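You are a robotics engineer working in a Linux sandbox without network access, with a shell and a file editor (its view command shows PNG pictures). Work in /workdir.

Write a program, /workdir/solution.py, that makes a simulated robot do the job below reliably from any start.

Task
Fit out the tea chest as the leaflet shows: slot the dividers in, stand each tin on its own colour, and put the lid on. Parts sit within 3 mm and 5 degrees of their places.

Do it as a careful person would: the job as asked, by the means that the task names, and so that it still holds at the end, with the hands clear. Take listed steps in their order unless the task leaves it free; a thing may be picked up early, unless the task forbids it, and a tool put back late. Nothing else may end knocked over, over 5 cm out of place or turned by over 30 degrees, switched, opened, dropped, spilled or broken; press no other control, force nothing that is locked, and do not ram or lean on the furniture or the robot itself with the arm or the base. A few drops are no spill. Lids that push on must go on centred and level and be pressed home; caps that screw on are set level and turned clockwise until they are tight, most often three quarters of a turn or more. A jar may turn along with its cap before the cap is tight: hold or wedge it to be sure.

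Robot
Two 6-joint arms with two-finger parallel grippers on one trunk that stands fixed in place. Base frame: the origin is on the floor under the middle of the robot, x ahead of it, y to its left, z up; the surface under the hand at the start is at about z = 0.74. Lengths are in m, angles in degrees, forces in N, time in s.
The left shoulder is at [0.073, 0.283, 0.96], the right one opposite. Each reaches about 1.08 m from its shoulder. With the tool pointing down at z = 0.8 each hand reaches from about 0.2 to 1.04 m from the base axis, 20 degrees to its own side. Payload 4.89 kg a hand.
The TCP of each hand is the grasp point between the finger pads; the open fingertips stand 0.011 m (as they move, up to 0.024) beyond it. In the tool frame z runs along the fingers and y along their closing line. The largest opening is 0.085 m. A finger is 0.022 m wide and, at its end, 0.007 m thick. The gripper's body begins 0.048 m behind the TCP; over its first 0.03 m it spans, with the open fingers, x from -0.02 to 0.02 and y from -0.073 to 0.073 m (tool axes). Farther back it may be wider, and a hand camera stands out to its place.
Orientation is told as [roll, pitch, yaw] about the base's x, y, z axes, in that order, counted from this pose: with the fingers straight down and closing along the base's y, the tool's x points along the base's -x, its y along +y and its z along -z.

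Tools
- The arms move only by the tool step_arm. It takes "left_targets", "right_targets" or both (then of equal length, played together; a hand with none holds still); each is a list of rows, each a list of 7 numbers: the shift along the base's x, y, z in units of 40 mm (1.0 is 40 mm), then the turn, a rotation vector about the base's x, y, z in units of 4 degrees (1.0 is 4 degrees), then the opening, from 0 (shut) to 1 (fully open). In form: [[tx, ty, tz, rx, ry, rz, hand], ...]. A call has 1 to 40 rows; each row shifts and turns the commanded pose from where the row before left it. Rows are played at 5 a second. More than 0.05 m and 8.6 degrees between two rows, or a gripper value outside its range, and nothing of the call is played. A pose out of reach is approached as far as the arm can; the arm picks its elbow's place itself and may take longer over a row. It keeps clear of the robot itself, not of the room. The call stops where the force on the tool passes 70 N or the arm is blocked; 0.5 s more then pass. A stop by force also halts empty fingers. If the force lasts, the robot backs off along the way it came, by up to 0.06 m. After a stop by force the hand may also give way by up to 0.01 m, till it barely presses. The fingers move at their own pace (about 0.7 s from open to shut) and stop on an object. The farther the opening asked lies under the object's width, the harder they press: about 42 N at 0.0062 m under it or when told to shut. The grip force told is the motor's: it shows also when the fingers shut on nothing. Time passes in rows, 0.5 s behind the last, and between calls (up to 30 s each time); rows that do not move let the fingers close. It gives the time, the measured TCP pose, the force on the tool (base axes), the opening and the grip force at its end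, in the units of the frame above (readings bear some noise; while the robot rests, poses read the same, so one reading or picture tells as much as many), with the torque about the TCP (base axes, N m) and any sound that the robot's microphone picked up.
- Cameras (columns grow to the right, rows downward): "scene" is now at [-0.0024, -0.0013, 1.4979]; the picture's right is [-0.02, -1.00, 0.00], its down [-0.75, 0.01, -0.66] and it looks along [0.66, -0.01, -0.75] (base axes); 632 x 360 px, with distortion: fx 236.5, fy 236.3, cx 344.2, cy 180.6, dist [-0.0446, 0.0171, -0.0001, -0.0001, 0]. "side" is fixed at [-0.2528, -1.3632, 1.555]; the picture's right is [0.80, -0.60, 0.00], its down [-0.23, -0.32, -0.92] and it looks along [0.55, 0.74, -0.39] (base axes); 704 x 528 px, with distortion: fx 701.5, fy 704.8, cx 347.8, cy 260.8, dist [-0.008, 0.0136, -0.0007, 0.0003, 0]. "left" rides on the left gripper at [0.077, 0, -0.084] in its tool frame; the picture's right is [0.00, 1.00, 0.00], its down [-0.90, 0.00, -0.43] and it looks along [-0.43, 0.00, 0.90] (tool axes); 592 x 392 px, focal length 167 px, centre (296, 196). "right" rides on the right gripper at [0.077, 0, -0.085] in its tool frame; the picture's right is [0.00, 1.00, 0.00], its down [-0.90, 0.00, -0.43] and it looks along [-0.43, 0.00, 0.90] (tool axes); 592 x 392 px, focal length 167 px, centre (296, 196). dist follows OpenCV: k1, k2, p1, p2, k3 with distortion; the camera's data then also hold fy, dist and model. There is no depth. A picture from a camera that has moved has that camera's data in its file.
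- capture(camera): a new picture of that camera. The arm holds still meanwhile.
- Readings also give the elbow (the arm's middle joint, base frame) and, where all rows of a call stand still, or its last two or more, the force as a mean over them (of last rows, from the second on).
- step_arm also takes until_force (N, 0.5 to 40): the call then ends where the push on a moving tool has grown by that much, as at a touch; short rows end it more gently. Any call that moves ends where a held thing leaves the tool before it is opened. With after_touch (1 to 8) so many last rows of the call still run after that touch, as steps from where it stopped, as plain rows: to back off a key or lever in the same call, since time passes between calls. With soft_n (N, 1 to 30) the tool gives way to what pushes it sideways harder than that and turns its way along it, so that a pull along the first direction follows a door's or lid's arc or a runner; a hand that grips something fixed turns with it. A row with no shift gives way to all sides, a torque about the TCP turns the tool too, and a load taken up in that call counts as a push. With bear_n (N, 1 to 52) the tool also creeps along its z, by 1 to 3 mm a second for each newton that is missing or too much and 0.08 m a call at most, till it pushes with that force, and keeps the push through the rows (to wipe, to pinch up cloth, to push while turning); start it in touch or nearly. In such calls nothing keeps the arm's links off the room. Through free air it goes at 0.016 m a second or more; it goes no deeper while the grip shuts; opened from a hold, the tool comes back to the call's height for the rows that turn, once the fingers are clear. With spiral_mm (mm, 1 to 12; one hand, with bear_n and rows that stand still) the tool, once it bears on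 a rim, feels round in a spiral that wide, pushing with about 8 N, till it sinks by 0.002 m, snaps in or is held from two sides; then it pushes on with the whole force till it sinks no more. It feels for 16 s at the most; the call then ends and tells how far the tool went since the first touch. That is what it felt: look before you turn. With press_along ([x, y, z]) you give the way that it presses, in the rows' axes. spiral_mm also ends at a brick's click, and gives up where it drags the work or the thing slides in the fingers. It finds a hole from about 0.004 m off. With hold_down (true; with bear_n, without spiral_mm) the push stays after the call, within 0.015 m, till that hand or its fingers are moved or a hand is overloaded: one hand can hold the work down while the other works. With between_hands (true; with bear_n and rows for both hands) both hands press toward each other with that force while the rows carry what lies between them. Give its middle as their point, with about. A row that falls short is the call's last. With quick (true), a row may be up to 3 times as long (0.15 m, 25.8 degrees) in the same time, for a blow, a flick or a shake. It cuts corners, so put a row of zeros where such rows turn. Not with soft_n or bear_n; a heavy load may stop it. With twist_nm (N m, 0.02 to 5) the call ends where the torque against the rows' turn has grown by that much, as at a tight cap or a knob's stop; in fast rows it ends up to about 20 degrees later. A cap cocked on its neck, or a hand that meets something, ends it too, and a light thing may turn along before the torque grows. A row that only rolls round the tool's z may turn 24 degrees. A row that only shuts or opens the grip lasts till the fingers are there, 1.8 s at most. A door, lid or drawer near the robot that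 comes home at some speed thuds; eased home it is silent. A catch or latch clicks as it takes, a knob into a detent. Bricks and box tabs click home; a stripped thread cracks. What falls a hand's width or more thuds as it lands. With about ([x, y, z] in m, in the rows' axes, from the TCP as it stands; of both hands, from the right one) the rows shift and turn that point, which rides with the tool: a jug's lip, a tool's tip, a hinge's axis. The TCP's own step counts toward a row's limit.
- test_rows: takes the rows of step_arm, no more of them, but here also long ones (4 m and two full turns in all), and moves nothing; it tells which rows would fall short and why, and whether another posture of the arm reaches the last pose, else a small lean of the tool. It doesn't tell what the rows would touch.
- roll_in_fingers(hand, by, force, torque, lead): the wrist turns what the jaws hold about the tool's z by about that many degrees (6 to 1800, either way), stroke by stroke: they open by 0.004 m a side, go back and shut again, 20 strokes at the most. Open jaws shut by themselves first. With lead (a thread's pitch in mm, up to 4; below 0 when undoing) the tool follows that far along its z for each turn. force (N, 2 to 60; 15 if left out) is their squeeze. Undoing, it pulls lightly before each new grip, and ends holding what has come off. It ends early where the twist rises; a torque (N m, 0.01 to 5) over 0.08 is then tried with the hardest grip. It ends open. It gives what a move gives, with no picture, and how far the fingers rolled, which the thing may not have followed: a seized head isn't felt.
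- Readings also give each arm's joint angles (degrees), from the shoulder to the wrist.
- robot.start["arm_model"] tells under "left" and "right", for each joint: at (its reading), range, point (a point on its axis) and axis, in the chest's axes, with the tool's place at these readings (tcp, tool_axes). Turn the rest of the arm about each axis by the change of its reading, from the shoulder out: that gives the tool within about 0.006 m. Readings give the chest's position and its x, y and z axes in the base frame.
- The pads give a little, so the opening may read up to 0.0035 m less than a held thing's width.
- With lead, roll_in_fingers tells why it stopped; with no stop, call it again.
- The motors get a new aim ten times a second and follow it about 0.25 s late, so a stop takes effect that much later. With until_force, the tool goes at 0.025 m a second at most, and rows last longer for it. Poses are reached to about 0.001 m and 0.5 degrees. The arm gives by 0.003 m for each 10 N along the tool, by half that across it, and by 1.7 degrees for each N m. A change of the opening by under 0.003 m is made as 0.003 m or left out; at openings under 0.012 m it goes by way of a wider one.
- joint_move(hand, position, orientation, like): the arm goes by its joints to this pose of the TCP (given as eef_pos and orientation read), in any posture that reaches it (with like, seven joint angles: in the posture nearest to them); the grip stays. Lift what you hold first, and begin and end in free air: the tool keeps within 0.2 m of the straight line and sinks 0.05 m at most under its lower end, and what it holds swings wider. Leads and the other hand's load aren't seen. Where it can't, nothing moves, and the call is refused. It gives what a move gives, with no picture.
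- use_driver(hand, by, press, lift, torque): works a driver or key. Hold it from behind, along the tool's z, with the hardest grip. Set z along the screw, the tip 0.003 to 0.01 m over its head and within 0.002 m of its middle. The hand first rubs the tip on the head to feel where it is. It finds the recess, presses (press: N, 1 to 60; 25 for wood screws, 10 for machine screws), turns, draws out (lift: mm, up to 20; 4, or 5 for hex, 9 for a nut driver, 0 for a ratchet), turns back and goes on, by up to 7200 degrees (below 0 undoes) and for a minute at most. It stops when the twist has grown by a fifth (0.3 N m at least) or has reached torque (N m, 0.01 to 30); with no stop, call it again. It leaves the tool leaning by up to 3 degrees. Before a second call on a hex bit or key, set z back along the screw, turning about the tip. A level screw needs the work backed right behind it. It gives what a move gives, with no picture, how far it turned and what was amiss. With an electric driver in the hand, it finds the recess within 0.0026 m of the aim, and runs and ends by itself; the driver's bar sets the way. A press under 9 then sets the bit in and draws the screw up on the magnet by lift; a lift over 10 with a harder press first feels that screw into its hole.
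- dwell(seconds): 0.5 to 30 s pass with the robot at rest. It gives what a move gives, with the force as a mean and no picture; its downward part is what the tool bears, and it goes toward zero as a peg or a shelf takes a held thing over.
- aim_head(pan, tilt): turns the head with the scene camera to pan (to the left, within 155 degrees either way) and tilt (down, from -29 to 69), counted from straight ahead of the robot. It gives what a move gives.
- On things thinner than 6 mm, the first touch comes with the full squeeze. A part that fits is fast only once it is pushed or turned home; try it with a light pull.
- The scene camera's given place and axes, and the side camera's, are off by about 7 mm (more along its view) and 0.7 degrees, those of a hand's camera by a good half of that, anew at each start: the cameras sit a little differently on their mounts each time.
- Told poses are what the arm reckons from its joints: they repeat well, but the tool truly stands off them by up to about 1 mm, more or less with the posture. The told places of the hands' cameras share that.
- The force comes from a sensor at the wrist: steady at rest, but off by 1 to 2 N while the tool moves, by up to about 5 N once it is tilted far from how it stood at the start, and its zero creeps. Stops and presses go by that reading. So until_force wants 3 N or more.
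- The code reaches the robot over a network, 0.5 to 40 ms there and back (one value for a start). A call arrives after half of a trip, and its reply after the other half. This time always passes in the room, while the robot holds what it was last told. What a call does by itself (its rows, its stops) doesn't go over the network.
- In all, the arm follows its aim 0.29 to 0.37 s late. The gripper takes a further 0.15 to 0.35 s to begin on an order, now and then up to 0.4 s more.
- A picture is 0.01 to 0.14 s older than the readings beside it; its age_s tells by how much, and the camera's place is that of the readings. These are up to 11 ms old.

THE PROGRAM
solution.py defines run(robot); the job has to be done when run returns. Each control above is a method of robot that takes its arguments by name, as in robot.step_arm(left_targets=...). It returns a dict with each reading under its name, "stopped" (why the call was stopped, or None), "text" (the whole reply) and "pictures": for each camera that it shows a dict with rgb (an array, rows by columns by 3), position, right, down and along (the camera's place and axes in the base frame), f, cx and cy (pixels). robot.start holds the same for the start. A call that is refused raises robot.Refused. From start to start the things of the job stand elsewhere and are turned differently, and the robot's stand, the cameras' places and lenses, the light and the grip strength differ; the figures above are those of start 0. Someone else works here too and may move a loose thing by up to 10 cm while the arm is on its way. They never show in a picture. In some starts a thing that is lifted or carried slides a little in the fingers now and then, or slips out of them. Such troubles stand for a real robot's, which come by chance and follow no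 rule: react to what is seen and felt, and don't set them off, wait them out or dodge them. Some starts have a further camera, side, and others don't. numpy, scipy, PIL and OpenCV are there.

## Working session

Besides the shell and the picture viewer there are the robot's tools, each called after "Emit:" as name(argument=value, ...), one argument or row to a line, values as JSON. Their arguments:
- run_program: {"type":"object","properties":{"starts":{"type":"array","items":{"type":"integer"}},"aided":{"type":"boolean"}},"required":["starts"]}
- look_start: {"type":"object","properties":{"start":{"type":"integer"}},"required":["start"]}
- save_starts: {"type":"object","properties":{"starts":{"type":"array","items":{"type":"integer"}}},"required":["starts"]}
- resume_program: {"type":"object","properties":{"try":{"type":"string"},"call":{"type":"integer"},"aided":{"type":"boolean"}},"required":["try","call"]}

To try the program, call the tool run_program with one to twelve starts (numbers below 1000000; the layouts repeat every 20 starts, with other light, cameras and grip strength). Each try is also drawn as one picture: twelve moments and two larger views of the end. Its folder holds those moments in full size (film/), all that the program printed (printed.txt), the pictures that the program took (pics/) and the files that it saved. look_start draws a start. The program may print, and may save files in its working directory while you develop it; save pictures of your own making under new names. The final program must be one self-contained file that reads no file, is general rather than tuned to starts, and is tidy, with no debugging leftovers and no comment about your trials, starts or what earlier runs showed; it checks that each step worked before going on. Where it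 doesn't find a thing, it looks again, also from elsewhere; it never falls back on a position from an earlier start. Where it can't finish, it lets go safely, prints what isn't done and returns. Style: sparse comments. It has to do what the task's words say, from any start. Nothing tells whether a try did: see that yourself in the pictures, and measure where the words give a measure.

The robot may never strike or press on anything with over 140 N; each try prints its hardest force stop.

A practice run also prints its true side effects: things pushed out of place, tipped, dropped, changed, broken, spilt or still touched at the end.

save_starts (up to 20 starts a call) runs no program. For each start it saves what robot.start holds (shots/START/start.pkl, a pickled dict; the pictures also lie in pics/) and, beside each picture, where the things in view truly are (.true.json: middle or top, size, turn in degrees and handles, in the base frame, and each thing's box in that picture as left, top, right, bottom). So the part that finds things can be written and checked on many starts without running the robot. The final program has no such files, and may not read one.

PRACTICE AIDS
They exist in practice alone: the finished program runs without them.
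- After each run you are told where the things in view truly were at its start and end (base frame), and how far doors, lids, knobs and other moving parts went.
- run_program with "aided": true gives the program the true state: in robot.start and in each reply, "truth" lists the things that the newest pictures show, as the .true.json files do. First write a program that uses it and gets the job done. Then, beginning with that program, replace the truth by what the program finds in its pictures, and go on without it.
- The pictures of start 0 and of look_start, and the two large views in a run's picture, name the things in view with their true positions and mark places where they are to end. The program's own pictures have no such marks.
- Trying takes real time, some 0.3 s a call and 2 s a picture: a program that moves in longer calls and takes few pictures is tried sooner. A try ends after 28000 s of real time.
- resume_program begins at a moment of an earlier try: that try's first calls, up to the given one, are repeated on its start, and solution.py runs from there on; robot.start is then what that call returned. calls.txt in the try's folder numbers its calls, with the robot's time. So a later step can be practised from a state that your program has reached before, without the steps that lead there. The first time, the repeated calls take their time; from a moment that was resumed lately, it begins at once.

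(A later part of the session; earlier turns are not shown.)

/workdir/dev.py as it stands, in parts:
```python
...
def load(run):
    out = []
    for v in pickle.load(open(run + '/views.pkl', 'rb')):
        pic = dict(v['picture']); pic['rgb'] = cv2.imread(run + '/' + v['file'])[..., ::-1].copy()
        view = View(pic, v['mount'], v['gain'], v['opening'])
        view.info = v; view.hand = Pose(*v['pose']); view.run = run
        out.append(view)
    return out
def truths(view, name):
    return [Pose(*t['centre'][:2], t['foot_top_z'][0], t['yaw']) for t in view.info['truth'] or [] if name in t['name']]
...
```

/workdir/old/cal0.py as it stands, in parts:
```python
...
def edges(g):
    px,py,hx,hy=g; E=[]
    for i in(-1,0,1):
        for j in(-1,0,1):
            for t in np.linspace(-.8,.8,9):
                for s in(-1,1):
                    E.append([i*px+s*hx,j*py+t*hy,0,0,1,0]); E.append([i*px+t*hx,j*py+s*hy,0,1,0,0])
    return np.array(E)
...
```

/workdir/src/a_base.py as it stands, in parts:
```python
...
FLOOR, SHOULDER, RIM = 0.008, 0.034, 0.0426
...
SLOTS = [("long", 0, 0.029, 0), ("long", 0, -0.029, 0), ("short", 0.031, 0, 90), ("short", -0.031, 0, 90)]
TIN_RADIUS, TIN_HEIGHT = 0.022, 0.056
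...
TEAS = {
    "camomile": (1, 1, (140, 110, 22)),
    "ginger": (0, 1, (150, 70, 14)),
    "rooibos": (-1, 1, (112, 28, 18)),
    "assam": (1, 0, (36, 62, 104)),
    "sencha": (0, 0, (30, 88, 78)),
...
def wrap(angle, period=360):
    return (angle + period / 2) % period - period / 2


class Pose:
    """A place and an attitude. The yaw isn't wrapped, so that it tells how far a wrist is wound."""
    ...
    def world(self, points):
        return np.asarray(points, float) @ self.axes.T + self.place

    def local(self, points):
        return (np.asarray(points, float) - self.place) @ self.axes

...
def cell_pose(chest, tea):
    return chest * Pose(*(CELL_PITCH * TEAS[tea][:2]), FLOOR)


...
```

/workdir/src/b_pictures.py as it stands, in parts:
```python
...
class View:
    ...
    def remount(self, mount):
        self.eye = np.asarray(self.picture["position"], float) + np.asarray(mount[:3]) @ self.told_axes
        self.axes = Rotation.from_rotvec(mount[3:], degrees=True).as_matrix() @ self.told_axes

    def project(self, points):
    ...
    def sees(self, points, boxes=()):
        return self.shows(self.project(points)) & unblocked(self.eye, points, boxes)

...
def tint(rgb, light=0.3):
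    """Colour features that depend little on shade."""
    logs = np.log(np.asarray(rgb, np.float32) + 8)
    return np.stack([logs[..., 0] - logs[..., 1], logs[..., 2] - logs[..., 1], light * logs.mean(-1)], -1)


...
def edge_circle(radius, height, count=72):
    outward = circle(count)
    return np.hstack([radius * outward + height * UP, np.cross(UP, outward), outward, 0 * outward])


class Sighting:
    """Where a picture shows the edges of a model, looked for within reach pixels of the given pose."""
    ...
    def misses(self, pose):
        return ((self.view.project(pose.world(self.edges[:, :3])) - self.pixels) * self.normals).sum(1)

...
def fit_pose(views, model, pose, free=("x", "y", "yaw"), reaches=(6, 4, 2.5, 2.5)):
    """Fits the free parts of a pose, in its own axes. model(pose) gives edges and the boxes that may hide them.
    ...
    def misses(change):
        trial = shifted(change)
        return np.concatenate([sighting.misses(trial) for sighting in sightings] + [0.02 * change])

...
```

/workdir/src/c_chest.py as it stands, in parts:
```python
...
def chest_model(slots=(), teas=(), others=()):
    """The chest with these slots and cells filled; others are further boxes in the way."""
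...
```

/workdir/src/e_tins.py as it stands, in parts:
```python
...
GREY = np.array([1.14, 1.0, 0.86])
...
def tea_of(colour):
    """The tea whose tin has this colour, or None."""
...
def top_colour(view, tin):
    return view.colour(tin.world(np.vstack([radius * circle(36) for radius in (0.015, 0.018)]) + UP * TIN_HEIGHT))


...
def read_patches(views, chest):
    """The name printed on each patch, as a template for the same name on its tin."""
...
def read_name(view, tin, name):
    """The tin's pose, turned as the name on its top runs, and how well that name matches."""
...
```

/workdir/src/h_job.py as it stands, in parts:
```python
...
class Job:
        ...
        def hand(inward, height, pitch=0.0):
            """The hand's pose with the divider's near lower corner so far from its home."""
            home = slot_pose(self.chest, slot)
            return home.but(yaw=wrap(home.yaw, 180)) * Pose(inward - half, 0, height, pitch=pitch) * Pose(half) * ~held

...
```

```bash
cd /workdir && cat src/h_job.py
```

```text
# ---------------------------------------------------------------- the job

CARRY = 0.085
FINGER_HALF_WIDTH, FINGER_THICKNESS, TIP_THICKNESS = 0.011, 0.013, 0.007
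WRIST = (0, 0, 0.242)
# The forearm passes left of the wrist, and a window sill stands out from the wall.
WRIST_TO_WALL = 0.238
MAX_YAW = 125


def finger_room(hand, opening, tins):
    """The least gap between the fingers and the tins, seen from above."""
    if not tins:
        return 1.0
    level = np.abs(Pose(hand.x, hand.y, yaw=hand.yaw).local([tin.place for tin in tins]))
    along = np.maximum(level[:, 0] - FINGER_HALF_WIDTH - 0.0003 * abs(hand.pitch), 0)
    across = np.maximum(level[:, 1] - opening / 2 - FINGER_THICKNESS, 0)
    return np.hypot(along, across).min() - TIN_RADIUS


class Job:
    def __init__(self, robot):
        self.robot = robot
        self.left, self.right = Arm(robot, "left"), Arm(robot, "right")
        self.table, self.wall = TABLE_Z, None
        self.chest = self.lid = None
        self.names, self.tins = {}, {}
        self.slots, self.teas = [], []

    # ------------------------------------------------------------ getting about

    def park(self, arm):
        arm.asked_opening = MAX_OPENING
        y = 0.3 if arm is self.left else -0.33
        arm.travel(Pose(0.47, y, self.table + 0.27), self.table + 0.16)

    def look_from(self, arm, eye):
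        hand = eye_at(eye)
        if arm is self.left and self.wall:
            hand = hand.but(y=hand.y - max(hand.world(WRIST)[1] + WRIST_TO_WALL - self.wall, 0))
        arm.travel(hand, min(hand.z, self.table + 0.12))
        return arm.look()

    def chest_box(self):
        return box(self.chest, *CHEST_HALF, RIM)

    # ------------------------------------------------------------ the chest

    def see_chest(self, view, others=()):
        pose, support = fit_pose([view], chest_model(self.slots, self.teas, others), self.chest)
        log("chest", pose, support)
        if support > 0.6:
            self.chest = pose
        return support > 0.6

    def find_chest(self, arm):
        tag("find chest")
        for dx, dy, height in ((-0.07, 0, 0.26), (-0.12, 0, 0.36), (0, 0.1, 0.32), (0, -0.1, 0.32)):
            view = self.look_from(arm, Pose(self.chest.x + dx, self.chest.y + dy, self.table + height))
            pose, score = search_chest(view, self.chest, 0.16, self.teas)
            log("search chest", pose, score)
            if score > 0.6:
                self.chest = pose
                if self.see_chest(view):
                    return
        raise Trouble("the chest isn't to be seen")

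    def calibrate(self, arm):
        """Finds how the hand's camera sits, from five views of the empty chest."""
        tag("calib")
        views, chests = [], []
        for back, height, yaw, pitch in ((0.06, 0.22, 0, 0), (0.06, 0.18, 70, 0), (0, 0.22, 0, 15),
                                         (0.06, 0.18, -70, 0), (0.11, 0.15, 0, -22)):
            view = self.look_from(arm, self.chest.but(yaw=yaw) * Pose(-back, 0, height, pitch=pitch))
            view.remount(np.zeros(6))
            self.chest, score = search_chest(view, self.chest, 0.14)
            views.append(view)
            chests.append(fit_pose([view], chest_model(), self.chest, ("x", "y", "z", "yaw"))[0])
        mount, chest, support = calibrate(views, chests)
        log("mount", mount, chest, support)
        if support < 0.8:
            raise Setback("the views of the chest don't agree")
        arm.mount, arm.gain = mount, white_balance(views, chest)
        self.chest, self.table = chest, chest.z
        self.names = self.names or read_patches(views, chest)

    # ------------------------------------------------------------ dividers

    def right_views(self):
        for x, dy, height in ((0.53, -0.25, 0.28), (0.63, -0.25, 0.3), (0.45, -0.1, 0.3), (0.55, -0.4, 0.3)):
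            self.right.asked_opening = MAX_OPENING
            eye = Pose(x, self.chest.y + dy, self.table + height)
            yield self.look_from(self.right, eye), Pose(x + 0.08, eye.y, self.table + TRAY_FLOOR)

    def see_lid(self, view, near):
        pose, score = search_lid(view, near, 0.2, [self.chest_box()])
        pose, support = fit_pose([view], lid_model, pose)
        log("lid", pose, score, support)
        if score > 0.35 and support > 0.5:
            self.lid = pose
        return score > 0.35 and support > 0.5

    def find_divider(self, kind):
        tag("find divider", kind)
        for view, near in self.right_views():
            self.see_lid(view, near)
            avoid = [self.chest_box()] + ([box(self.lid, *LID_HALF, LID_HEIGHT)] if self.lid else [])
            pose, score = search_divider(view, kind, near, 0.2, avoid)
            log("search divider", pose, score)
            if score > 0.6:
                return fit_pose([view], divider_model(kind), pose, ("y", "yaw"), (3, 2))[0]
        raise Setback(f"no {kind} divider is to be seen")

    def lid_gap(self, view, divider):
        """How far the lid is from the middle of the divider, to its left (above 0) or right."""
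        if self.lid is None:
            return 1.0
        lid, support = fit_pose([view], lid_model, self.lid)
        log("lid beside", lid, support)
        if support > 0.4:
            self.lid = lid
        outline = divider.local(self.lid.world(edge_rectangle(0 * UP, LID_HALF, count=100, part=1)[:, :3]))
        beside = outline[np.abs(outline[:, 0]) < 0.015, 1]
        return min(beside, key=abs, default=1.0)

    def nudge_lid(self, divider, gap):
        """Slides the lid aside with a fingertip, to make room for the finger next to the divider."""
        arm, side = self.right, np.sign(gap)
        arm.asked_opening = 0.004
        start = divider.but(z=self.lid.z + LID_HEIGHT - 0.004 + tip_depth(0.004))
        arm.move(start.raised(0.008))
        if not arm.feel(start, force=6):
            arm.feel(start * Pose(y=side * (0.0205 - 0.002 - TIP_THICKNESS)), force=8, stride=0.002)
        arm.move(start.raised(0.002), stride=0.004, rest=0)

    def take_divider(self, kind):
        """Returns the divider's pose in the hand."""
        arm, divider = self.right, self.find_divider(kind)
        tag("divider pre", kind)
        for _ in range(5):
            arm.asked_opening = 0.014
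            above = divider.raised(0.075)
            arm.travel(above, self.table + 0.11)
            view = arm.look()
            divider, support = fit_pose([view], divider_model(kind), divider, ("y", "yaw"))
            divider, clearness = find_end(view, kind, divider)
            log("divider", divider, support, clearness)
            if support < 0.6 or clearness < 0.06:
                raise Setback(f"the {kind} divider isn't where it was seen")
            gap = self.lid_gap(view, divider)
            log("gap", gap)
            if abs(gap) < 0.018:
                self.nudge_lid(divider, gap)
            elif divider.apart(above) < 0.012:
                break
        else:
            raise Setback(f"there is no room beside the {kind} divider")
        grasp = divider.raised(DIVIDER_HEIGHT + 0.004)
        aside = grasp
        if abs(gap) < 0.025:
            arm.set_opening(0.01)
            aside = grasp * Pose(y=-np.sign(gap) * 0.001)
        arm.move(aside.raised(0.034))
        if arm.feel(aside.raised(0.012), grasp, force=8):
            raise Setback(f"the fingers met something beside the {kind} divider")
        arm.set_opening(0)
        if not 0.002 < arm.opening < 0.007:
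            raise Setback(f"the fingers missed the {kind} divider")
        held = ~arm.pose * divider
        arm.move(grasp.raised(0.02), stride=0.007, rest=0)
        return Pose(held.x, 0, held.z)

    def insert_divider(self, slot, held):
        arm, kind = self.right, slot[0]
        half, depth = DIVIDER_LENGTH[kind] / 2, RIM - FLOOR

        def hand(inward, height, pitch=0.0):
            """The hand's pose with the divider's near lower corner so far from its home."""
            home = slot_pose(self.chest, slot)
            return home.but(yaw=wrap(home.yaw, 180)) * Pose(inward - half, 0, height, pitch=pitch) * Pose(half) * ~held

        tag("divider hover", kind)
        for _ in range(3):
            arm.travel(hand(-0.018, CARRY - FLOOR), self.table + CARRY - held.z)
            view = arm.look()
            if self.see_chest(view, [divider_box(arm.pose * held, kind)]):
                break
            self.find_chest(arm)
        seen, clearness = find_end(view, kind, arm.pose * held, 0.012)
        log("in hand", ~arm.pose * seen, held, clearness, fit_pose([view], divider_model(kind, True), seen, ("y", "z", "yaw", "pitch"))[0].values - seen.values)
        if arm.opening < 0.002:
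            raise Setback(f"the {kind} divider slipped out")
        if clearness > 0.06:
            held = ~arm.pose * seen
        arm.move(hand(0.0015, depth + 0.005, -3), stride=0.012)
        arm.feel(hand(0.0015, depth - 0.005, -3), hand(0.0015, depth - 0.005, -1), hand(-0.0005, depth - 0.0052, -0.7),
                 hand(-0.002, depth - 0.0055, -0.5), hand(0, depth - 0.008), hand(0, depth - 0.018), hand(0, -0.005), force=12, stride=0.0015)
        short = (arm.pose * held).z - self.chest.z - FLOOR
        log("short of home", short)
        if short > 0.003:
            arm.look()
            raise Trouble("divider not home")
        arm.set_opening(0.014)
        arm.move(arm.aim.but(z=self.table + 0.11))
        self.slots.append(slot)
        tag("divider check", kind)
        view = self.look_from(arm, self.chest.but(yaw=wrap(self.chest.yaw + 45, 90)) * Pose(-0.09, 0, 0.19))
        self.see_chest(view)
        for s in self.slots:
            home = slot_pose(self.chest, s)
            pose, support = fit_pose([view], divider_model(s[0], True), home, ("y", "yaw"), (3, 2))
            log("check", s, ~home * pose, support)

    # ------------------------------------------------------------ tins

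    def note_tins(self, view, near, half):
        """Notes the tins that a view shows outside the chest."""
        found = {}
        for tin in search_discs(view, near.but(z=self.table + 0.003), half):
            if outside(tin.place, [self.chest_box()]):
                found.setdefault(tea_of(top_colour(view, tin)), tin)
        self.tins.update({tea: tin for tea, tin in found.items() if tea and tea not in self.teas})
        return found

    def survey_tins(self, tea):
        arm = self.left
        tag("tin survey")
        arm.asked_opening = MAX_OPENING
        for x, y, height in ((0.58, 0.26, 0.36), (0.68, 0.26, 0.3), (0.46, 0.2, 0.3), (0.55, 0, 0.36)):
            eye = Pose(x, self.chest.y + y, self.table + height)
            view = self.look_from(arm, eye)
            if tea in self.note_tins(view, eye.but(x=x + 0.05), 0.3):
                return
        raise Setback(f"the {tea} tin isn't to be seen")

    def see_tin(self, view, tea, near, half):
        """The pose of this tea's tin, if the view shows it standing near there."""
        for tin in search_discs(view, near, half):
            if tea_of(top_colour(view, tin)) == tea:
                tin, support = fit_pose([view], tin_model, tin, ("x", "y"), (3, 2, 2))
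                tin, match = read_name(view, tin, self.names[tea])
                log("tin", tea, tin, support, match)
                if match > 0.65:
                    return tin
        return None

    def plan_grip(self, tea, tin):
        """The hand's pose at the tin and at its cell, with room for the fingers and the forearm."""
        cell = cell_pose(self.chest, tea)
        placed = [cell_pose(self.chest, other) for other in self.teas]
        others = placed + [pose for other, pose in self.tins.items() if other != tea and pose.apart(tin) > 0.04]
        best, best_cost = None, np.inf
        for pitch in (0, 6, -6, 12, -12, 18, -18, 25, -25):
            for yaw in range(-MAX_YAW, MAX_YAW + 1, 5):
                grasp = Pose(tin.x, tin.y, tin.z + TIN_HEIGHT + 0.005 + 0.00015 * abs(pitch), yaw, pitch)
                cost = abs(pitch) * 3 + abs(yaw) / 4 + 5e4 * max(0.005 - finger_room(grasp, 0.058, others), 0)
                if grasp.world(WRIST)[1] > self.wall - WRIST_TO_WALL:
                    continue
                for left_over in (0, 20, -20, 45, -45, 90, -90):
                    if cost + 10 * abs(left_over) >= best_cost:
                        break
                    release = cell.but(yaw=wrap(yaw + cell.yaw - tin.yaw + left_over), pitch=pitch)
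                    total = cost + 10 * abs(left_over) + abs(release.yaw) / 4
                    total += 2e5 * max(0.003 - finger_room(release, 0.052, placed), 0)
                    if abs(release.yaw) <= MAX_YAW and total < best_cost:
                        best, best_cost = (grasp, release.yaw - yaw), total
        if best is None:
            raise Trouble(f"the {tea} tin stands too near the wall")
        log("grip", *best, best_cost)
        return best

    def stand_tin(self, tea):
        arm = self.left
        if tea not in self.tins:
            self.survey_tins(tea)
        tin = self.tins.pop(tea)
        tag("tin first", tea)
        arm.asked_opening = 0.058
        first = self.look_from(arm, Pose(tin.x - 0.04, tin.y, tin.z + 0.205))
        self.note_tins(first, tin, 0.13)
        self.tins.pop(tea, None)
        tin = self.see_tin(first, tea, tin, 0.11)
        if tin is None:
            raise Setback(f"the {tea} tin isn't where it was seen")
        grasp, spin = self.plan_grip(tea, tin)
        grip = ~tin * grasp
        tag("tin pre", tea)
        arm.travel(grasp.raised(0.032), self.table + 0.105)
        view = arm.look()
        again = self.see_tin(view, tea, tin, 0.11)
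        if again is None or again.apart(tin) > 0.004:
            if again:
                self.tins[tea] = again
            raise Setback(f"the {tea} tin has been moved")
        tin, support = fit_pose([first, view], tin_model, tin, ("x", "y", "z"), (3, 2, 2))
        log("tin joint", tin, support)
        grasp = tin * grip
        arm.move(grasp.raised(0.026), rest=1)
        if arm.feel(grasp, force=6):
            raise Setback(f"the fingers met something beside the {tea} tin")
        arm.set_opening(0)
        if not 0.039 < arm.opening < 0.047:
            raise Setback(f"the fingers missed the {tea} tin")
        held = ~arm.pose * tin
        held = held.but(y=0)
        tag("tin hover", tea)
        for _ in range(3):
            cell = cell_pose(self.chest, tea).but(yaw=tin.yaw + spin)
            hover = cell.but(z=self.table + CARRY) * ~held
            arm.travel(hover, hover.z, stride=0.025)
            view = arm.look()
            if self.see_chest(view, tin_boxes(arm.pose * held)):
                break
            self.find_chest(arm)
        if arm.opening < 0.035:
            raise Setback(f"the {tea} tin slipped out")
        log("in hand", ~(arm.pose * held).but(yaw=arm.pose.yaw) * fit_pose([view], tin_model, (arm.pose * held).but(yaw=arm.pose.yaw), ("x", "y"), (6, 4, 2, 2))[0])
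        cell = cell_pose(self.chest, tea).but(yaw=tin.yaw + spin)
        release = cell * ~held
        arm.move(release.raised(0.066))
        arm.feel(release.raised(-0.004), force=5, stride=0.005)
        log("short of home", arm.pose.z - release.z)
        if arm.pose.z - release.z > 0.02:
            arm.look()
            raise Trouble("tin not home")
        arm.set_opening(0.052)
        arm.move(arm.aim.raised(0.03), stride=0.015, rest=0)
        tag("tin check", tea)
        self.teas.append(tea)
        view = self.look_from(arm, cell.but(yaw=arm.aim.yaw) * Pose(-0.04, 0, 0.205))
        self.see_chest(view)
        cell = cell_pose(self.chest, tea)
        tin = self.see_tin(view, tea, cell, 0.03)
        log("check", tea, tin and (~cell * tin).but(yaw=wrap(tin.yaw - cell.yaw)))

    # ------------------------------------------------------------ the lid

    def put_lid_on(self):
        arm = self.right
        tag("find lid")
        if not any(self.see_lid(view, near) for view, near in self.right_views()):
            raise Setback("the lid isn't to be seen")
        spin = wrap(self.chest.yaw - self.lid.yaw, 180)
        grip = Pose(z=KNOB_TOP + 0.003, yaw=-spin / 2 - self.lid.yaw)
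        arm.asked_opening = 0.05
        tag("lid pre")
        arm.travel((self.lid * grip).raised(0.035), self.table + 0.12)
        view = arm.look()
        lid, support = fit_pose([view], lid_model, self.lid, ("x", "y", "z", "yaw"))
        log("lid", lid, support)
        if support < 0.5:
            raise Setback("the lid has been moved")
        arm.move((lid * grip).raised(0.026), rest=1)
        if arm.feel(lid * grip, force=6):
            raise Setback("the fingers met something beside the knob")
        arm.set_opening(0)
        if not 0.015 < arm.opening < 0.027:
            raise Setback("the fingers missed the knob")
        held = ~arm.pose * lid
        arm.move(arm.aim.raised(0.02), stride=0.007, rest=0)
        tag("lid beside")
        seat = self.chest.but(yaw=lid.yaw + spin).raised(SHOULDER)
        beside = seat.but(y=seat.y - 0.24, z=self.table + CARRY) * ~held
        arm.travel(beside, beside.z, stride=0.02)
        view = arm.look()
        seen, support = fit_pose([view], lid_model, arm.pose * held, ("x", "y", "z", "yaw", "pitch", "roll"))
        log("in hand", ~(arm.pose * held) * seen, support)
        held = ~arm.pose * fit_pose([view], lid_model, arm.pose * held)[0]
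        self.see_chest(view, [box(arm.pose * held, *LID_HALF, LID_HEIGHT)])
        seat = self.chest.but(yaw=seat.yaw + wrap(self.chest.yaw - seat.yaw, 180)).raised(SHOULDER)
        tag("lid hover")
        arm.move(seat.but(z=self.table + CARRY) * ~held, stride=0.02)
        arm.look()
        arm.move(seat.raised(0.018) * ~held, stride=0.01)
        arm.look()
        arm.feel(seat.raised(-0.01) * ~held, force=20, stride=0.002)
        log("short of home", (arm.pose * held).z - seat.z)
        arm.set_opening(0.05)
        arm.move(arm.aim.raised(0.04), stride=0.015, rest=0)
        tag("lid check")
        view = self.look_from(arm, Pose(seat.x - 0.06, seat.y, self.table + 0.25))
        seen, support = fit_pose([view], lid_model, seat, ("x", "y", "z", "yaw", "pitch", "roll"))
        log("check lid", ~seat * seen, support)

    # ------------------------------------------------------------ all of it

    def attempt(self, arm, step, *arguments):
        for _ in range(4):
            try:
                return step(*arguments)
            except Setback as setback:
                log("SETBACK", setback)
                if "slipped" in str(setback):
                    arm.move(arm.aim.but(z=max(arm.aim.z, self.table + 0.2)))
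                    arm.look()
                    self.robot.capture(camera="scene")
                    raise Trouble("slip")
                arm.move(arm.aim.but(z=max(arm.aim.z, self.table + 0.14)))
        raise Trouble("gave up")

    def fit_divider(self, slot):
        self.insert_divider(slot, self.take_divider(slot[0]))

    def run(self):
        self.chest, score = search_chest(View(self.robot.start["pictures"]["scene"]), Pose(0.62, 0, self.table), 0.3)
        self.left.move(self.left.aim.but(y=min(self.left.aim.y, 0.3)), rest=0)
        self.park(self.right)
        self.attempt(self.left, self.calibrate, self.left)
        self.wall, clearness = search_wall(self.look_from(self.left, Pose(0.55, 0.3, self.table + 0.33)), self.table)
        log("wall", self.wall, clearness)
        self.park(self.left)
        self.attempt(self.right, self.calibrate, self.right)
        for slot in SLOTS:
            self.attempt(self.right, self.fit_divider, slot)
        self.park(self.right)
        for tea in TEAS:
            self.attempt(self.left, self.stand_tin, tea)
        self.park(self.left)
        self.attempt(self.right, self.put_lid_on)
        self.park(self.right)


def run(robot):
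    Job(robot).run()
```

View /workdir/start0/pics/000_scene.png

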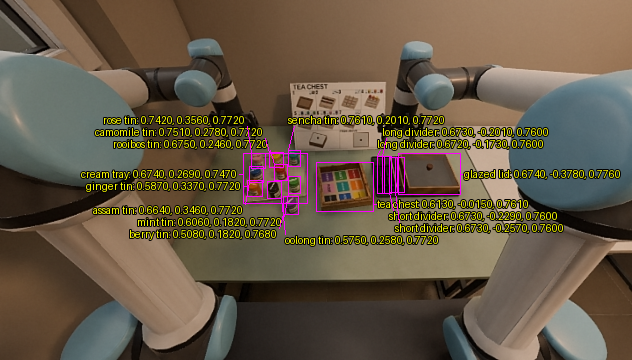

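```bash
cd /workdir && ls runs && cat dig.py dev.py t5.py && ls runs/012_* | head -40
```

```text
002_start0
003_start0
004_start1
005_start1
006_start1
007_start1
008_start2
008_start3
008_start4
008_start5
008_start6
008_start7
008_start8
008_start9
009_start5
010_start0
010_start1
010_start2
010_start3
010_start4
010_start5
011_start0
012_start1
012_start2
012_start4
012_start5
012_start6
012_start7
012_start8
012_start9
import sys,re,numpy as np
for run in sys.argv[1:]:
    L=open(run+'/log.txt').read().split('\n')
    print('==',run)
    prev=None; n=0; checks=[]
    for l in L:
        m=re.match(r'   (\d+) [lr] ',l)
        if m: n=int(m.group(1))
        if 'SETBACK' in l or 'Trouble' in l and 'raise' not in l or 'Error' in l or 'NOTE' in l: print('  ',l[:150])
        if m and 'stopped' in l and 'TOUCH' not in l: print('  ',l[:330])
        if 'HELD' in l:
            m=re.search(r"'(.*?)', <(.*?) \|.*'tilt', (\S+)\)",l)
            cur=(m.group(1),np.array(m.group(2).split(),float),float(m.group(3))) if m else None
            if prev and cur and prev[0]==cur[0] and n-prev[3]<4 and (np.linalg.norm(prev[1]-cur[1])>2.5): print('   slide at',n,prev[:3],'->',cur)
            if prev and not cur and n-prev[3]<4: print('   lost at',n,prev[:3])
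            prev=cur and (*cur,n)
        m=re.search(r'short of home (\S+)',l)
        if m and abs(float(m.group(1)))>0.0015: print('  ',l)
        m=re.search(r'\] check (\w+) (.*)',l)
        if m:
            if 'None' in l: checks.append(m.group(1)[:3]+':None')
            else:
                v=[float(a) for a in re.findall(r'-?\d+\.\d+',m.group(2))]
                checks.append('%s:%.1f/%.0f'%(m.group(1)[:3],np.hypot(v[0],v[1]),v[3]))
    print('   checks',' '.join(checks))
import glob, pickle, cv2, numpy as np, sys, json
G = {}
src = ''.join(open(f).read() for f in sorted(glob.glob('/workdir/src/[a-y]_*.py')))
exec(compile(src, 'sol', 'exec'), globals())
np.set_printoptions(precision=4, suppress=True, linewidth=200)
Pose.__repr__ = lambda p: "<%.1f %.1f %.1f | %.1f %.1f %.1f>" % (*(p.place * 1000), *p.values[3:])
def log(*a): pass
def load(run):
    out = []
    for v in pickle.load(open(run + '/views.pkl', 'rb')):
        pic = dict(v['picture']); pic['rgb'] = cv2.imread(run + '/' + v['file'])[..., ::-1].copy()
        view = View(pic, v['mount'], v['gain'], v['opening'])
        view.info = v; view.hand = Pose(*v['pose']); view.run = run
        out.append(view)
    return out
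def truths(view, name):
    return [Pose(*t['centre'][:2], t['foot_top_z'][0], t['yaw']) for t in view.info['truth'] or [] if name in t['name']]
def ray(view, u, v):
    p = view.picture
    xy = np.array([(u - p['cx'] + .5) / p['f'], (v - p['cy'] + .5) / p.get('fy', p['f'])]); x0 = xy.copy()
    if p.get('dist') is not None:
        for _ in range(20):
            r2 = (xy ** 2).sum(); xy = x0 / (1 + p['dist'][0] * r2 + p['dist'][1] * r2 ** 2)
    return np.r_[xy, 1] @ view.axes
def onz(view, u, v, z):
    d = ray(view, u, v); return view.eye + d * (z - view.eye[2]) / d[2]
def start(s): return pickle.load(open(f'/workdir/shots/{s}/start.pkl', 'rb'))
from dev import *
R=[]
for run in sys.argv[1:]:
  vs=load(run); first=None; rows=[]
  for v in vs:
    tg=v.info['tag']
    if tg[0] not in('tin first','tin pre','tin check'): continue
    ts=truths(v,tg[1]+' tin')
    if not ts: continue
    t=ts[0].but(yaw=v.hand.yaw)
    p,s=fit_pose([v],tin_model,t,('x','y'),(3,2,2))
    e=(~t*p).place*1000
    ds=search_discs(v,t,0.03); d=[q for q in ds if q.apart(t)<.003]
    col=top_colour(v,t); 
    if not d or tea_of(col)!=tg[1]: print('MISS',run[-6:],v.info['n'],tg,len(d),col,tea_of(col))
    rows.append((['tin first','tin pre','tin check'].index(tg[0]),e[0],e[1],s))
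  rows=np.array(rows)
  print(run[-6:],*['%s mean %s sd %s sup %.2f |'%(k,rows[rows[:,0]==k,1:3].mean(0).round(1),rows[rows[:,0]==k,1:3].std(0).round(1),rows[rows[:,0]==k,3].min()) for k in range(3)])
runs/012_start1:
calls.txt
film
film.png
log.txt
pics
printed.txt
solution.py
views.pkl
w004_l.png
w006_l.png
w008_l.png
w010_l.png
w013_l.png
w015_l.png
w018_r.png
w021_r.png
w024_r.png
w026_r.png
w028_r.png
w031_r.png
w033_r.png
w039_r.png
w048_r.png
w051_r.png
w053_r.png
w059_r.png
w067_r.png
w069_r.png
w071_r.png
w079_r.png
w086_r.png
w088_r.png
w090_r.png
w096_r.png
w103_r.png
w109_r.png
w117_r.png
w124_r.png
w126_r.png
```

```bash
cd /workdir && python3 dig.py runs/012_* | cut -c1-220 && cat > t6.py <<'EOF'
from dev import *
import collections
D=collections.defaultdict(list)
for run in sys.argv[1:]:
  for v in load(run):
    tg=v.info['tag']
    if tg[0] not in('tin first','tin pre','tin check','tin survey'): continue
    for tea in TEAS:
      if tg[0]=='tin pre' and tea!=tg[1]: continue
      ts=truths(v,tea+' tin')
      if not ts: continue
      t=ts[0]
      if not v.sees(t.world(edge_circle(.02,TIN_HEIGHT)[:,:3])).all() or np.hypot(*(v.eye-t.place)[:2])>0.2: continue
      c=top_colour(v,t)
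      D[tea,tg[0]=='tin pre'].append(c)
for k in sorted(D):
  a=np.array(D[k]); t=tint(a,1); wrong=[(c.round().astype(int).tolist(),tea_of(c)) for c in a if tea_of(c)!=k[0]]
  print(k,len(a),np.median(a,0).round(),'min',t.min(0).round(2),'max',t.max(0).round(2),len(wrong),wrong[:3])
EOF
python3 t6.py runs/012_*
```

```text
== runs/012_start1
   [121 221s] SETBACK there is no room beside the short divider
   slide at 171 ('ginger tin', array([  0.5,  -1.1, -32.5]), 0.0) -> ('ginger tin', array([ -1.5,  -0.3, -37.1]), 0.0)
   slide at 176 ('ginger tin', array([ -1. ,  -0.7, -36.6]), 0.0) -> ('ginger tin', array([ -1.2,  -0.6, -39.5]), 0.0)
   [176 322s] short of home 0.0062
      188 l 13r [0.6305, 0.2724, 0.8857] [0.0, 0.0, 20.6] w 0.0104 1.4 F [-0.1, -0.1, -0.1] [0.01, -0.01, -0.01] stopped in row 5 (left hand): the held thing left the tool; the commanded pose is now the measured one ERR 
   lost at 188 ('rooibos tin', array([ -1.1,  -0.6, -32.2]), 0.0)
   [188 339s] SETBACK the left arm was stopped: stopped in row 5 (left hand): the held thing left the tool; the commanded pose is now the measured one
   [260 450s] SETBACK the oolong tin has been moved
   [267 458s] SETBACK the oolong tin has been moved
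   slide at 296 ('rose tin', array([  1.6,  -0.3, -32.6]), 0.0) -> ('rose tin', array([  1. ,  -1.5, -36.7]), 0.0)
   [300 513s] short of home 0.0032
   checks cam:0.9/0 gin:0.7/-3 roo:1.3/0 ass:0.6/0 sen:0.8/0 min:1.4/0 ool:0.5/0 ros:1.3/0 ber:1.4/0 lid:0.9/0
== runs/012_start2
   [225 414s] SETBACK the oolong tin has been moved
   [232 422s] SETBACK the oolong tin has been moved
   [241 432s] SETBACK the oolong tin has been moved
   [248 440s] SETBACK the oolong tin has been moved
   <run_path>.Trouble: gave up
   checks cam:1.7/1 gin:0.4/1 roo:1.4/-0 ass:1.1/-0 sen:0.7/-0 min:1.1/1
== runs/012_start4
   [58 121s] short of home 0.0167
   <run_path>.Trouble: divider not home
   checks 
== runs/012_start5
   checks cam:1.4/0 gin:0.9/-0 roo:1.0/0 ass:2.6/-0 sen:1.7/-0 min:1.7/-0 ool:2.9/0 ros:3.0/-1 ber:1.0/-0 lid:0.2/0
== runs/012_start6
   [291 509s] short of home 0.0033
   checks cam:0.9/-1 gin:0.7/4 roo:1.0/-0 ass:0.9/-1 sen:1.5/-0 min:0.7/1 ool:2.0/-0 ros:2.3/-0 ber:1.6/-0 lid:1.8/0
== runs/012_start7
   [72 147s] SETBACK the short divider isn't where it was seen
   [124 229s] SETBACK there is no room beside the short divider
   checks cam:0.3/0 gin:0.6/-1 roo:1.4/-1 ass:0.6/0 sen:1.7/-0 min:0.8/-0 ool:1.9/-0 ros:0.4/0 ber:1.3/-1 lid:0.8/-0
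== runs/012_start8
   [139 259s] short of home -0.0022
   [156 289s] short of home -0.0016
   checks cam:1.2/0 gin:0.9/1 roo:0.6/0 ass:1.9/0 sen:0.6/0 min:0.2/0 ool:1.6/-1 ros:1.2/0 ber:2.8/1 lid:0.3/-0
== runs/012_start9
   checks cam:0.6/0 gin:0.6/0 roo:0.5/0 ass:1.2/0 sen:1.7/0 min:0.9/0 ool:1.7/-1 ros:1.0/0 ber:1.4/0 lid:0.6/-0
('assam', False) 53 [32. 56. 88.] min [-0.63  0.1   3.39] max [-0.02  0.49  4.76] 0 []
('assam', True) 7 [17. 31. 54.] min [-0.6   0.36  3.38] max [-0.43  0.48  3.91] 0 []
('berry', False) 51 [88. 56. 80.] min [0.24 0.06 4.06] max [0.55 0.52 4.72] 0 []
('berry', True) 6 [58. 33. 56.] min [0.36 0.33 3.72] max [0.62 0.54 4.21] 0 []
('camomile', False) 48 [161. 123.  22.] min [ 0.2  -2.47  3.97] max [ 0.3  -0.43  4.94] 0 []
('camomile', True) 7 [120.  85.   2.] min [ 0.3  -2.28  3.7 ] max [ 0.34 -1.93  4.02] 0 []
('ginger', False) 33 [162.  79.  23.] min [ 0.42 -2.09  3.79] max [ 0.76 -0.31  4.76] 0 []
('ginger', True) 7 [114.  48.   2.] min [ 0.6  -1.81  3.46] max [ 0.78 -0.57  4.45] 0 []
('mint', False) 49 [63. 95. 44.] min [-0.54 -1.08  3.85] max [-0.07 -0.32  4.69] 0 []
('mint', True) 7 [39. 68. 22.] min [-0.52 -1.03  3.59] max [-0.46 -0.9   3.94] 0 []
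('oolong', False) 57 [42. 38. 32.] min [ 0.04 -0.18  3.31] max [ 0.15 -0.03  4.64] 1 [([107, 97, 84], None)]
('oolong', True) 12 [17. 13. 10.] min [ 0.1  -0.19  2.88] max [ 0.18 -0.1   3.35] 7 [([18, 14, 10], 'ginger'), ([19, 15, 11], 'ginger'), ([20, 15, 12], 'ginger')]
('rooibos', False) 41 [131.  42.  30.] min [ 0.55 -0.76  3.6 ] max [ 1.33 -0.17  4.74] 0 []
('rooibos', True) 8 [96. 19.  4.] min [ 0.98 -0.99  3.34] max [ 1.39 -0.23  4.06] 0 []
('rose', False) 44 [134.  75.  74.] min [ 0.26 -0.09  4.11] max [0.6  0.08 5.11] 1 [([122, 68, 62], 'rooibos')]
('rose', True) 6 [117.  64.  64.] min [ 0.5  -0.07  3.97] max [0.6  0.03 4.69] 0 []
('sencha', False) 43 [36. 87. 78.] min [-1.27 -0.18  3.74] max [-0.28 -0.04  4.67] 0 []
('sencha', True) 7 [15. 66. 56.] min [-1.17 -0.22  3.71] max [-0.93 -0.11  4.01] 0 []
```

```bash
cd /workdir && cat > t7.py <<'EOF'
from dev import *
import collections
from multiprocessing import Pool
def one(run):
  out=[]
  vs=load(run)
  cal=[v for v in vs if v.info['tag'][0]=='calib' and v.info['side']=='left']
  later=[v for v in vs if v.info['tag'][0]=='tin first']
  if not later: return out
  for v in cal: v.remount(later[0].info['mount'])
  chest=fit_pose(cal[:5],chest_model(),truths(cal[0],'tea chest')[0],('x','y','z','yaw'))[0]
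  names=read_patches(cal[:5],chest)
  for v in vs:
    tg=v.info['tag']
    if tg[0] not in('tin first','tin pre','tin check'): continue
    ts=truths(v,tg[1]+' tin')
    if not ts: continue
    t=ts[0]
    p,s=fit_pose([v],tin_model,t,('x','y'),(3,2,2))
    r={k:read_name(v,p,names[k]) for k in TEAS}
    c=top_colour(v,p)/GREY
    h=cv2.cvtColor(np.float32([[c]]), cv2.COLOR_RGB2HSV)[0, 0]
    out.append((tg[0],tg[1],r[tg[1]][1],max(m for k,(q,m) in r.items() if k!=tg[1]),wrap(r[tg[1]][0].yaw-t.yaw),s,h[0],np.ptp(c)))
  return out
R=sum(Pool(8).map(one,sys.argv[1:]),[])
for k in ('tin first','tin pre','tin check'):
  a=np.array([r[2:] for r in R if r[0]==k])
  print(k,len(a),'right',np.percentile(a[:,0],[0,5,50]),'wrong',np.percentile(a[:,1],[50,95,100]),'margin',(a[:,0]-a[:,1]).min().round(2),'yaw',np.percentile(a[:,2],[0,5,50,95,100]),'sup',np.percentile(a[:,3],[0,5,50]))
for k in TEAS:
  a=np.array([r[2:] for r in R if r[1]==k]); print(k,np.percentile(a[:,4],[0,50,100]).round(),np.percentile(a[:,5],[0,50,100]).round())
EOF
nproc; python3 t7.py runs/012_*
```

```text
2
tin first 67 right [0.8627 0.8936 0.9273] wrong [0.7399 0.8744 0.8861] margin 0.01 yaw [-1. -1.  0.  1.  1.] sup [0.7639 0.8333 0.9583]
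tin pre 67 right [0.8652 0.8781 0.9291] wrong [0.7388 0.8752 0.8795] margin -0.01 yaw [-1. -1.  0.  1.  1.] sup [0.625  0.7542 0.9306]
tin check 60 right [0.8773 0.8924 0.9309] wrong [0.7077 0.8483 0.866 ] margin 0.07 yaw [-1. -1.  0.  1.  1.] sup [0.625  0.734  0.9444]
camomile [46. 49. 51.] [ 64. 105. 134.]
ginger [20. 28. 30.] [ 69. 101. 135.]
rooibos [ 1.  7. 13.] [ 67.  81. 100.]
assam [215. 218. 220.] [36. 63. 91.]
sencha [173. 182. 189.] [42. 58. 81.]
mint [105. 113. 118.] [32. 45. 54.]
oolong [ 19. 202. 340.] [ 1.  2. 12.]
rose [317. 338. 350.] [25. 36. 49.]
berry [263. 272. 288.] [28. 39. 69.]
```

```bash
cd /workdir && cat > t8.py <<'EOF'
from dev import *
A=[]
for run in sys.argv[1:]:
  vs=load(run); rows=[]; teas=[]
  for v in vs:
    tg=v.info['tag']
    if tg[0]!='tin check': continue
    if tg[1] not in teas: teas.append(tg[1])
    t=truths(v,tg[1]+' tin'); c=truths(v,'tea chest')
    if not t or not c: continue
    t,c=t[0],c[0]
    ch,s=fit_pose([v],chest_model(SLOTS,teas),c)
    p,s2=fit_pose([v],tin_model,t,('x','y'),(3,2,2))
    true=(~cell_pose(c,tg[1])*t).place[:2]*1000
    est=(~cell_pose(ch,tg[1])*p).place[:2]*1000
    R=Pose(yaw=v.hand.yaw)
    e=R.local(c.axes@np.r_[est-true,0])[:2]
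    ec=R.local(cell_pose(ch,tg[1]).place-cell_pose(c,tg[1]).place)[:2]*1000; et=R.local(p.place-t.place)[:2]*1000
    rows.append((*e,*ec,*et,np.hypot(*true)))
  if not rows: continue
  rows=np.array(rows); A.append(rows)
  print(run[-6:],'err',rows[:,:2].mean(0).round(1),rows[:,:2].std(0).round(1),'max %.1f'%np.hypot(*rows[:,:2].T).max(),'chest',rows[:,2:4].mean(0).round(1),rows[:,2:4].std(0).round(1),'tin',rows[:,4:6].mean(0).round(1),rows[:,4:6].std(0).round(1),'true',rows[:,6].round(1))
EOF
python3 t8.py runs/012_*; python3 - <<'EOF'
import pickle
v=pickle.load(open('/workdir/runs/012_start5/views.pkl','rb'))[-1]
print(v['truth'][:3])
EOF
```

```text
start1 err [-0.8  0.3] [0.5 0.5] max 1.6 chest [0.8 1.6] [1.  0.6] tin [0.  1.9] [0.9 0.7] true [1.  2.2 2.2 1.  1.4 1.4 0.  0.  1.4]
start2 err [-0.7 -0.1] [0.3 0.5] max 1.4 chest [-0.  -0.7] [0.6 0.4] tin [-0.7 -0.8] [0.6 0.4] true [2.3 1.2 2.  1.7 1.  1.4]
start5 err [-0.3 -0.3] [0.4 0.5] max 1.4 chest [ 1.1 -1.7] [1.2 0.9] tin [ 0.8 -2. ] [1.2 0.6] true [1.7 1.1 0.6 3.1 2.2 1.4 3.  3.7 1.5]
start6 err [-1.  -0.2] [0.4 0.2] max 2.0 chest [1.6 0.7] [0.2 0.6] tin [0.6 0.4] [0.4 0.5] true [1.9 1.3 1.8 1.7 2.  1.5 2.2 2.9 2.2]
start7 err [-0.8 -0.1] [0.3 0.3] max 1.2 chest [1.5 0.2] [0.2 0.9] tin [0.7 0.2] [0.4 0.9] true [0.9 1.4 1.1 1.4 2.2 1.1 1.9 1.  2.1]
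start8 err [-1.1  0. ] [0.5 0.5] max 1.5 chest [ 1.  -0.9] [0.7 0.5] tin [-0.1 -0.8] [0.7 0.2] true [2.4 2.5 2.4 2.8 2.2 1.7 1.8 2.8 4.2]
start9 err [-0.1  0.2] [0.5 0.3] max 0.8 chest [-1.  0.] [0.3 0.5] tin [-1.   0.3] [0.5 0.5] true [0.8 0.3 0.9 1.5 1.  1.6 1.2 1.  1.2]
[{'name': 'tea chest', 'centre': [0.621, 0.028, 0.761], 'size': [0.21, 0.198, 0.043], 'yaw': -77.0, 'tilt': 0, 'foot_top_z': [0.74, 0.783]}, {'name': 'long divider', 'centre': [0.593, 0.021, 0.764], 'size': [0.189, 0.004, 0.032], 'yaw': -77.0, 'tilt': 0, 'foot_top_z': [0.748, 0.78]}, {'name': 'short divider', 'centre': [0.614, 0.058, 0.764], 'size': [0.177, 0.004, 0.032], 'yaw': 14.0, 'tilt': 0, 'foot_top_z': [0.748, 0.78]}]
```

```bash
cd /workdir && cat > t9.py <<'EOF'
from dev import *
A=[];B=[]
for run in sys.argv[1:]:
  vs=load(run); teas=[]
  for v in vs:
    tg=v.info['tag']
    if tg[0] not in('tin check',): continue
    if tg[1] not in teas: teas.append(tg[1])
    c=truths(v,'tea chest')
    if not c or len(teas)>4: continue
    c=c[0]
    e,bx=chest_model(SLOTS,teas)(c)
    patches=e[e[:,2]==FLOOR]
    ch,s=fit_pose([v],lambda p:(patches,bx),c,('x','y','z','yaw'))
    row=[(ch.z-c.z)*1000]
    for z in (RIM,SHOULDER):
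      part=e[e[:,2]==z]
      q,s=fit_pose([v],lambda p:(part,bx),ch)
      row+=list(Pose(yaw=v.hand.yaw).local(q.place-ch.place)[:2]*1000)+[s]
      S=Sighting(v,part,ch,2.5,bx); m=S.misses(ch)
      pts=ch.world(S.edges[:,:3]); out=S.edges[:,6:9]@ch.axes.T
      px=((v.project(pts+1e-3*out)-v.project(pts))*S.normals).sum(1)
      slope=((pts-v.eye)*out).sum(1)/(v.eye[2]-pts[:,2])
      B+=[(z,a,b) for a,b in zip(slope,-m/px)]
    row+=list(Pose(yaw=v.hand.yaw).local(ch.place-c.place)[:2]*1000)
    A.append(row)
A=np.array(A); print(A.mean(0).round(2),A.std(0).round(2))
B=np.array(B)
for z in (RIM,SHOULDER):
  for lo in np.arange(-.3,1.2,.1):
    k=(B[:,0]==z)&(B[:,1]>=lo)&(B[:,1]<lo+.1)
    if k.sum()>10: print(z,round(lo,1),k.sum(),np.percentile(B[k,2],[10,50,90]).round(2))
EOF
python3 t9.py runs/012_*; python3 crop.py v/a.png 1.5 2 100 500 0 300 runs/012_start8/$(python3 - <<'EOF'
import pickle
print([v['file'] for v in pickle.load(open('/workdir/runs/012_start8/views.pkl','rb')) if v['tag'][0]=='tin check'][-1])
EOF
); cat crop.py
```

```text
[ 0.12 -0.    0.04  0.91 -0.25  0.02  0.9   0.92 -0.  ] [0.51 0.27 0.14 0.04 0.89 0.36 0.09 1.08 1.2 ]
0.0426 0.0 160 [-0.61 -0.3   0.09]
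0.0426 0.1 121 [-0.45 -0.29 -0.14]
0.0426 0.2 457 [-0.56 -0.29 -0.07]
0.0426 0.3 597 [-0.54 -0.27  0.08]
0.0426 0.4 123 [-0.36 -0.16  0.  ]
0.0426 0.6 304 [-0.44 -0.23 -0.07]
0.0426 0.7 231 [-0.48 -0.17  0.24]
0.0426 0.8 99 [-0.26 -0.08  0.08]
0.0426 0.9 123 [-0.43 -0.21  0.07]
0.0426 1.0 118 [-0.49 -0.14  0.34]
0.034 0.0 19 [-0.26 -0.08  0.16]
0.034 0.1 82 [-0.46 -0.07  0.16]
0.034 0.2 79 [-1.12 -0.18  0.06]
0.034 0.3 494 [-0.82 -0.4   0.04]
0.034 0.4 461 [-0.65 -0.36 -0.02]
0.034 0.6 24 [-0.91 -0.83 -0.77]
0.034 0.7 128 [-1.4  -0.83 -0.23]
0.034 0.8 34 [-0.87 -0.5  -0.29]
import sys,cv2,numpy as np
# crop.py out gain S x0 x1 y0 y1 files  (in the rotated picture)
out=sys.argv[1]; g=float(sys.argv[2]); S=float(sys.argv[3]); x0,x1,y0,y1=map(int,sys.argv[4:8])
ims=[]
for f in sys.argv[8:]:
    im=cv2.imread(f)[::-1,::-1][y0:y1,x0:x1]
    im=cv2.resize(np.clip(im*g,0,255).astype(np.uint8),None,fx=S,fy=S,interpolation=cv2.INTER_CUBIC)
    cv2.putText(im,f[5:-4],(5,15),0,.5,(0,255,255),1); ims.append(im)
cv2.imwrite(out,np.hstack(ims))
```

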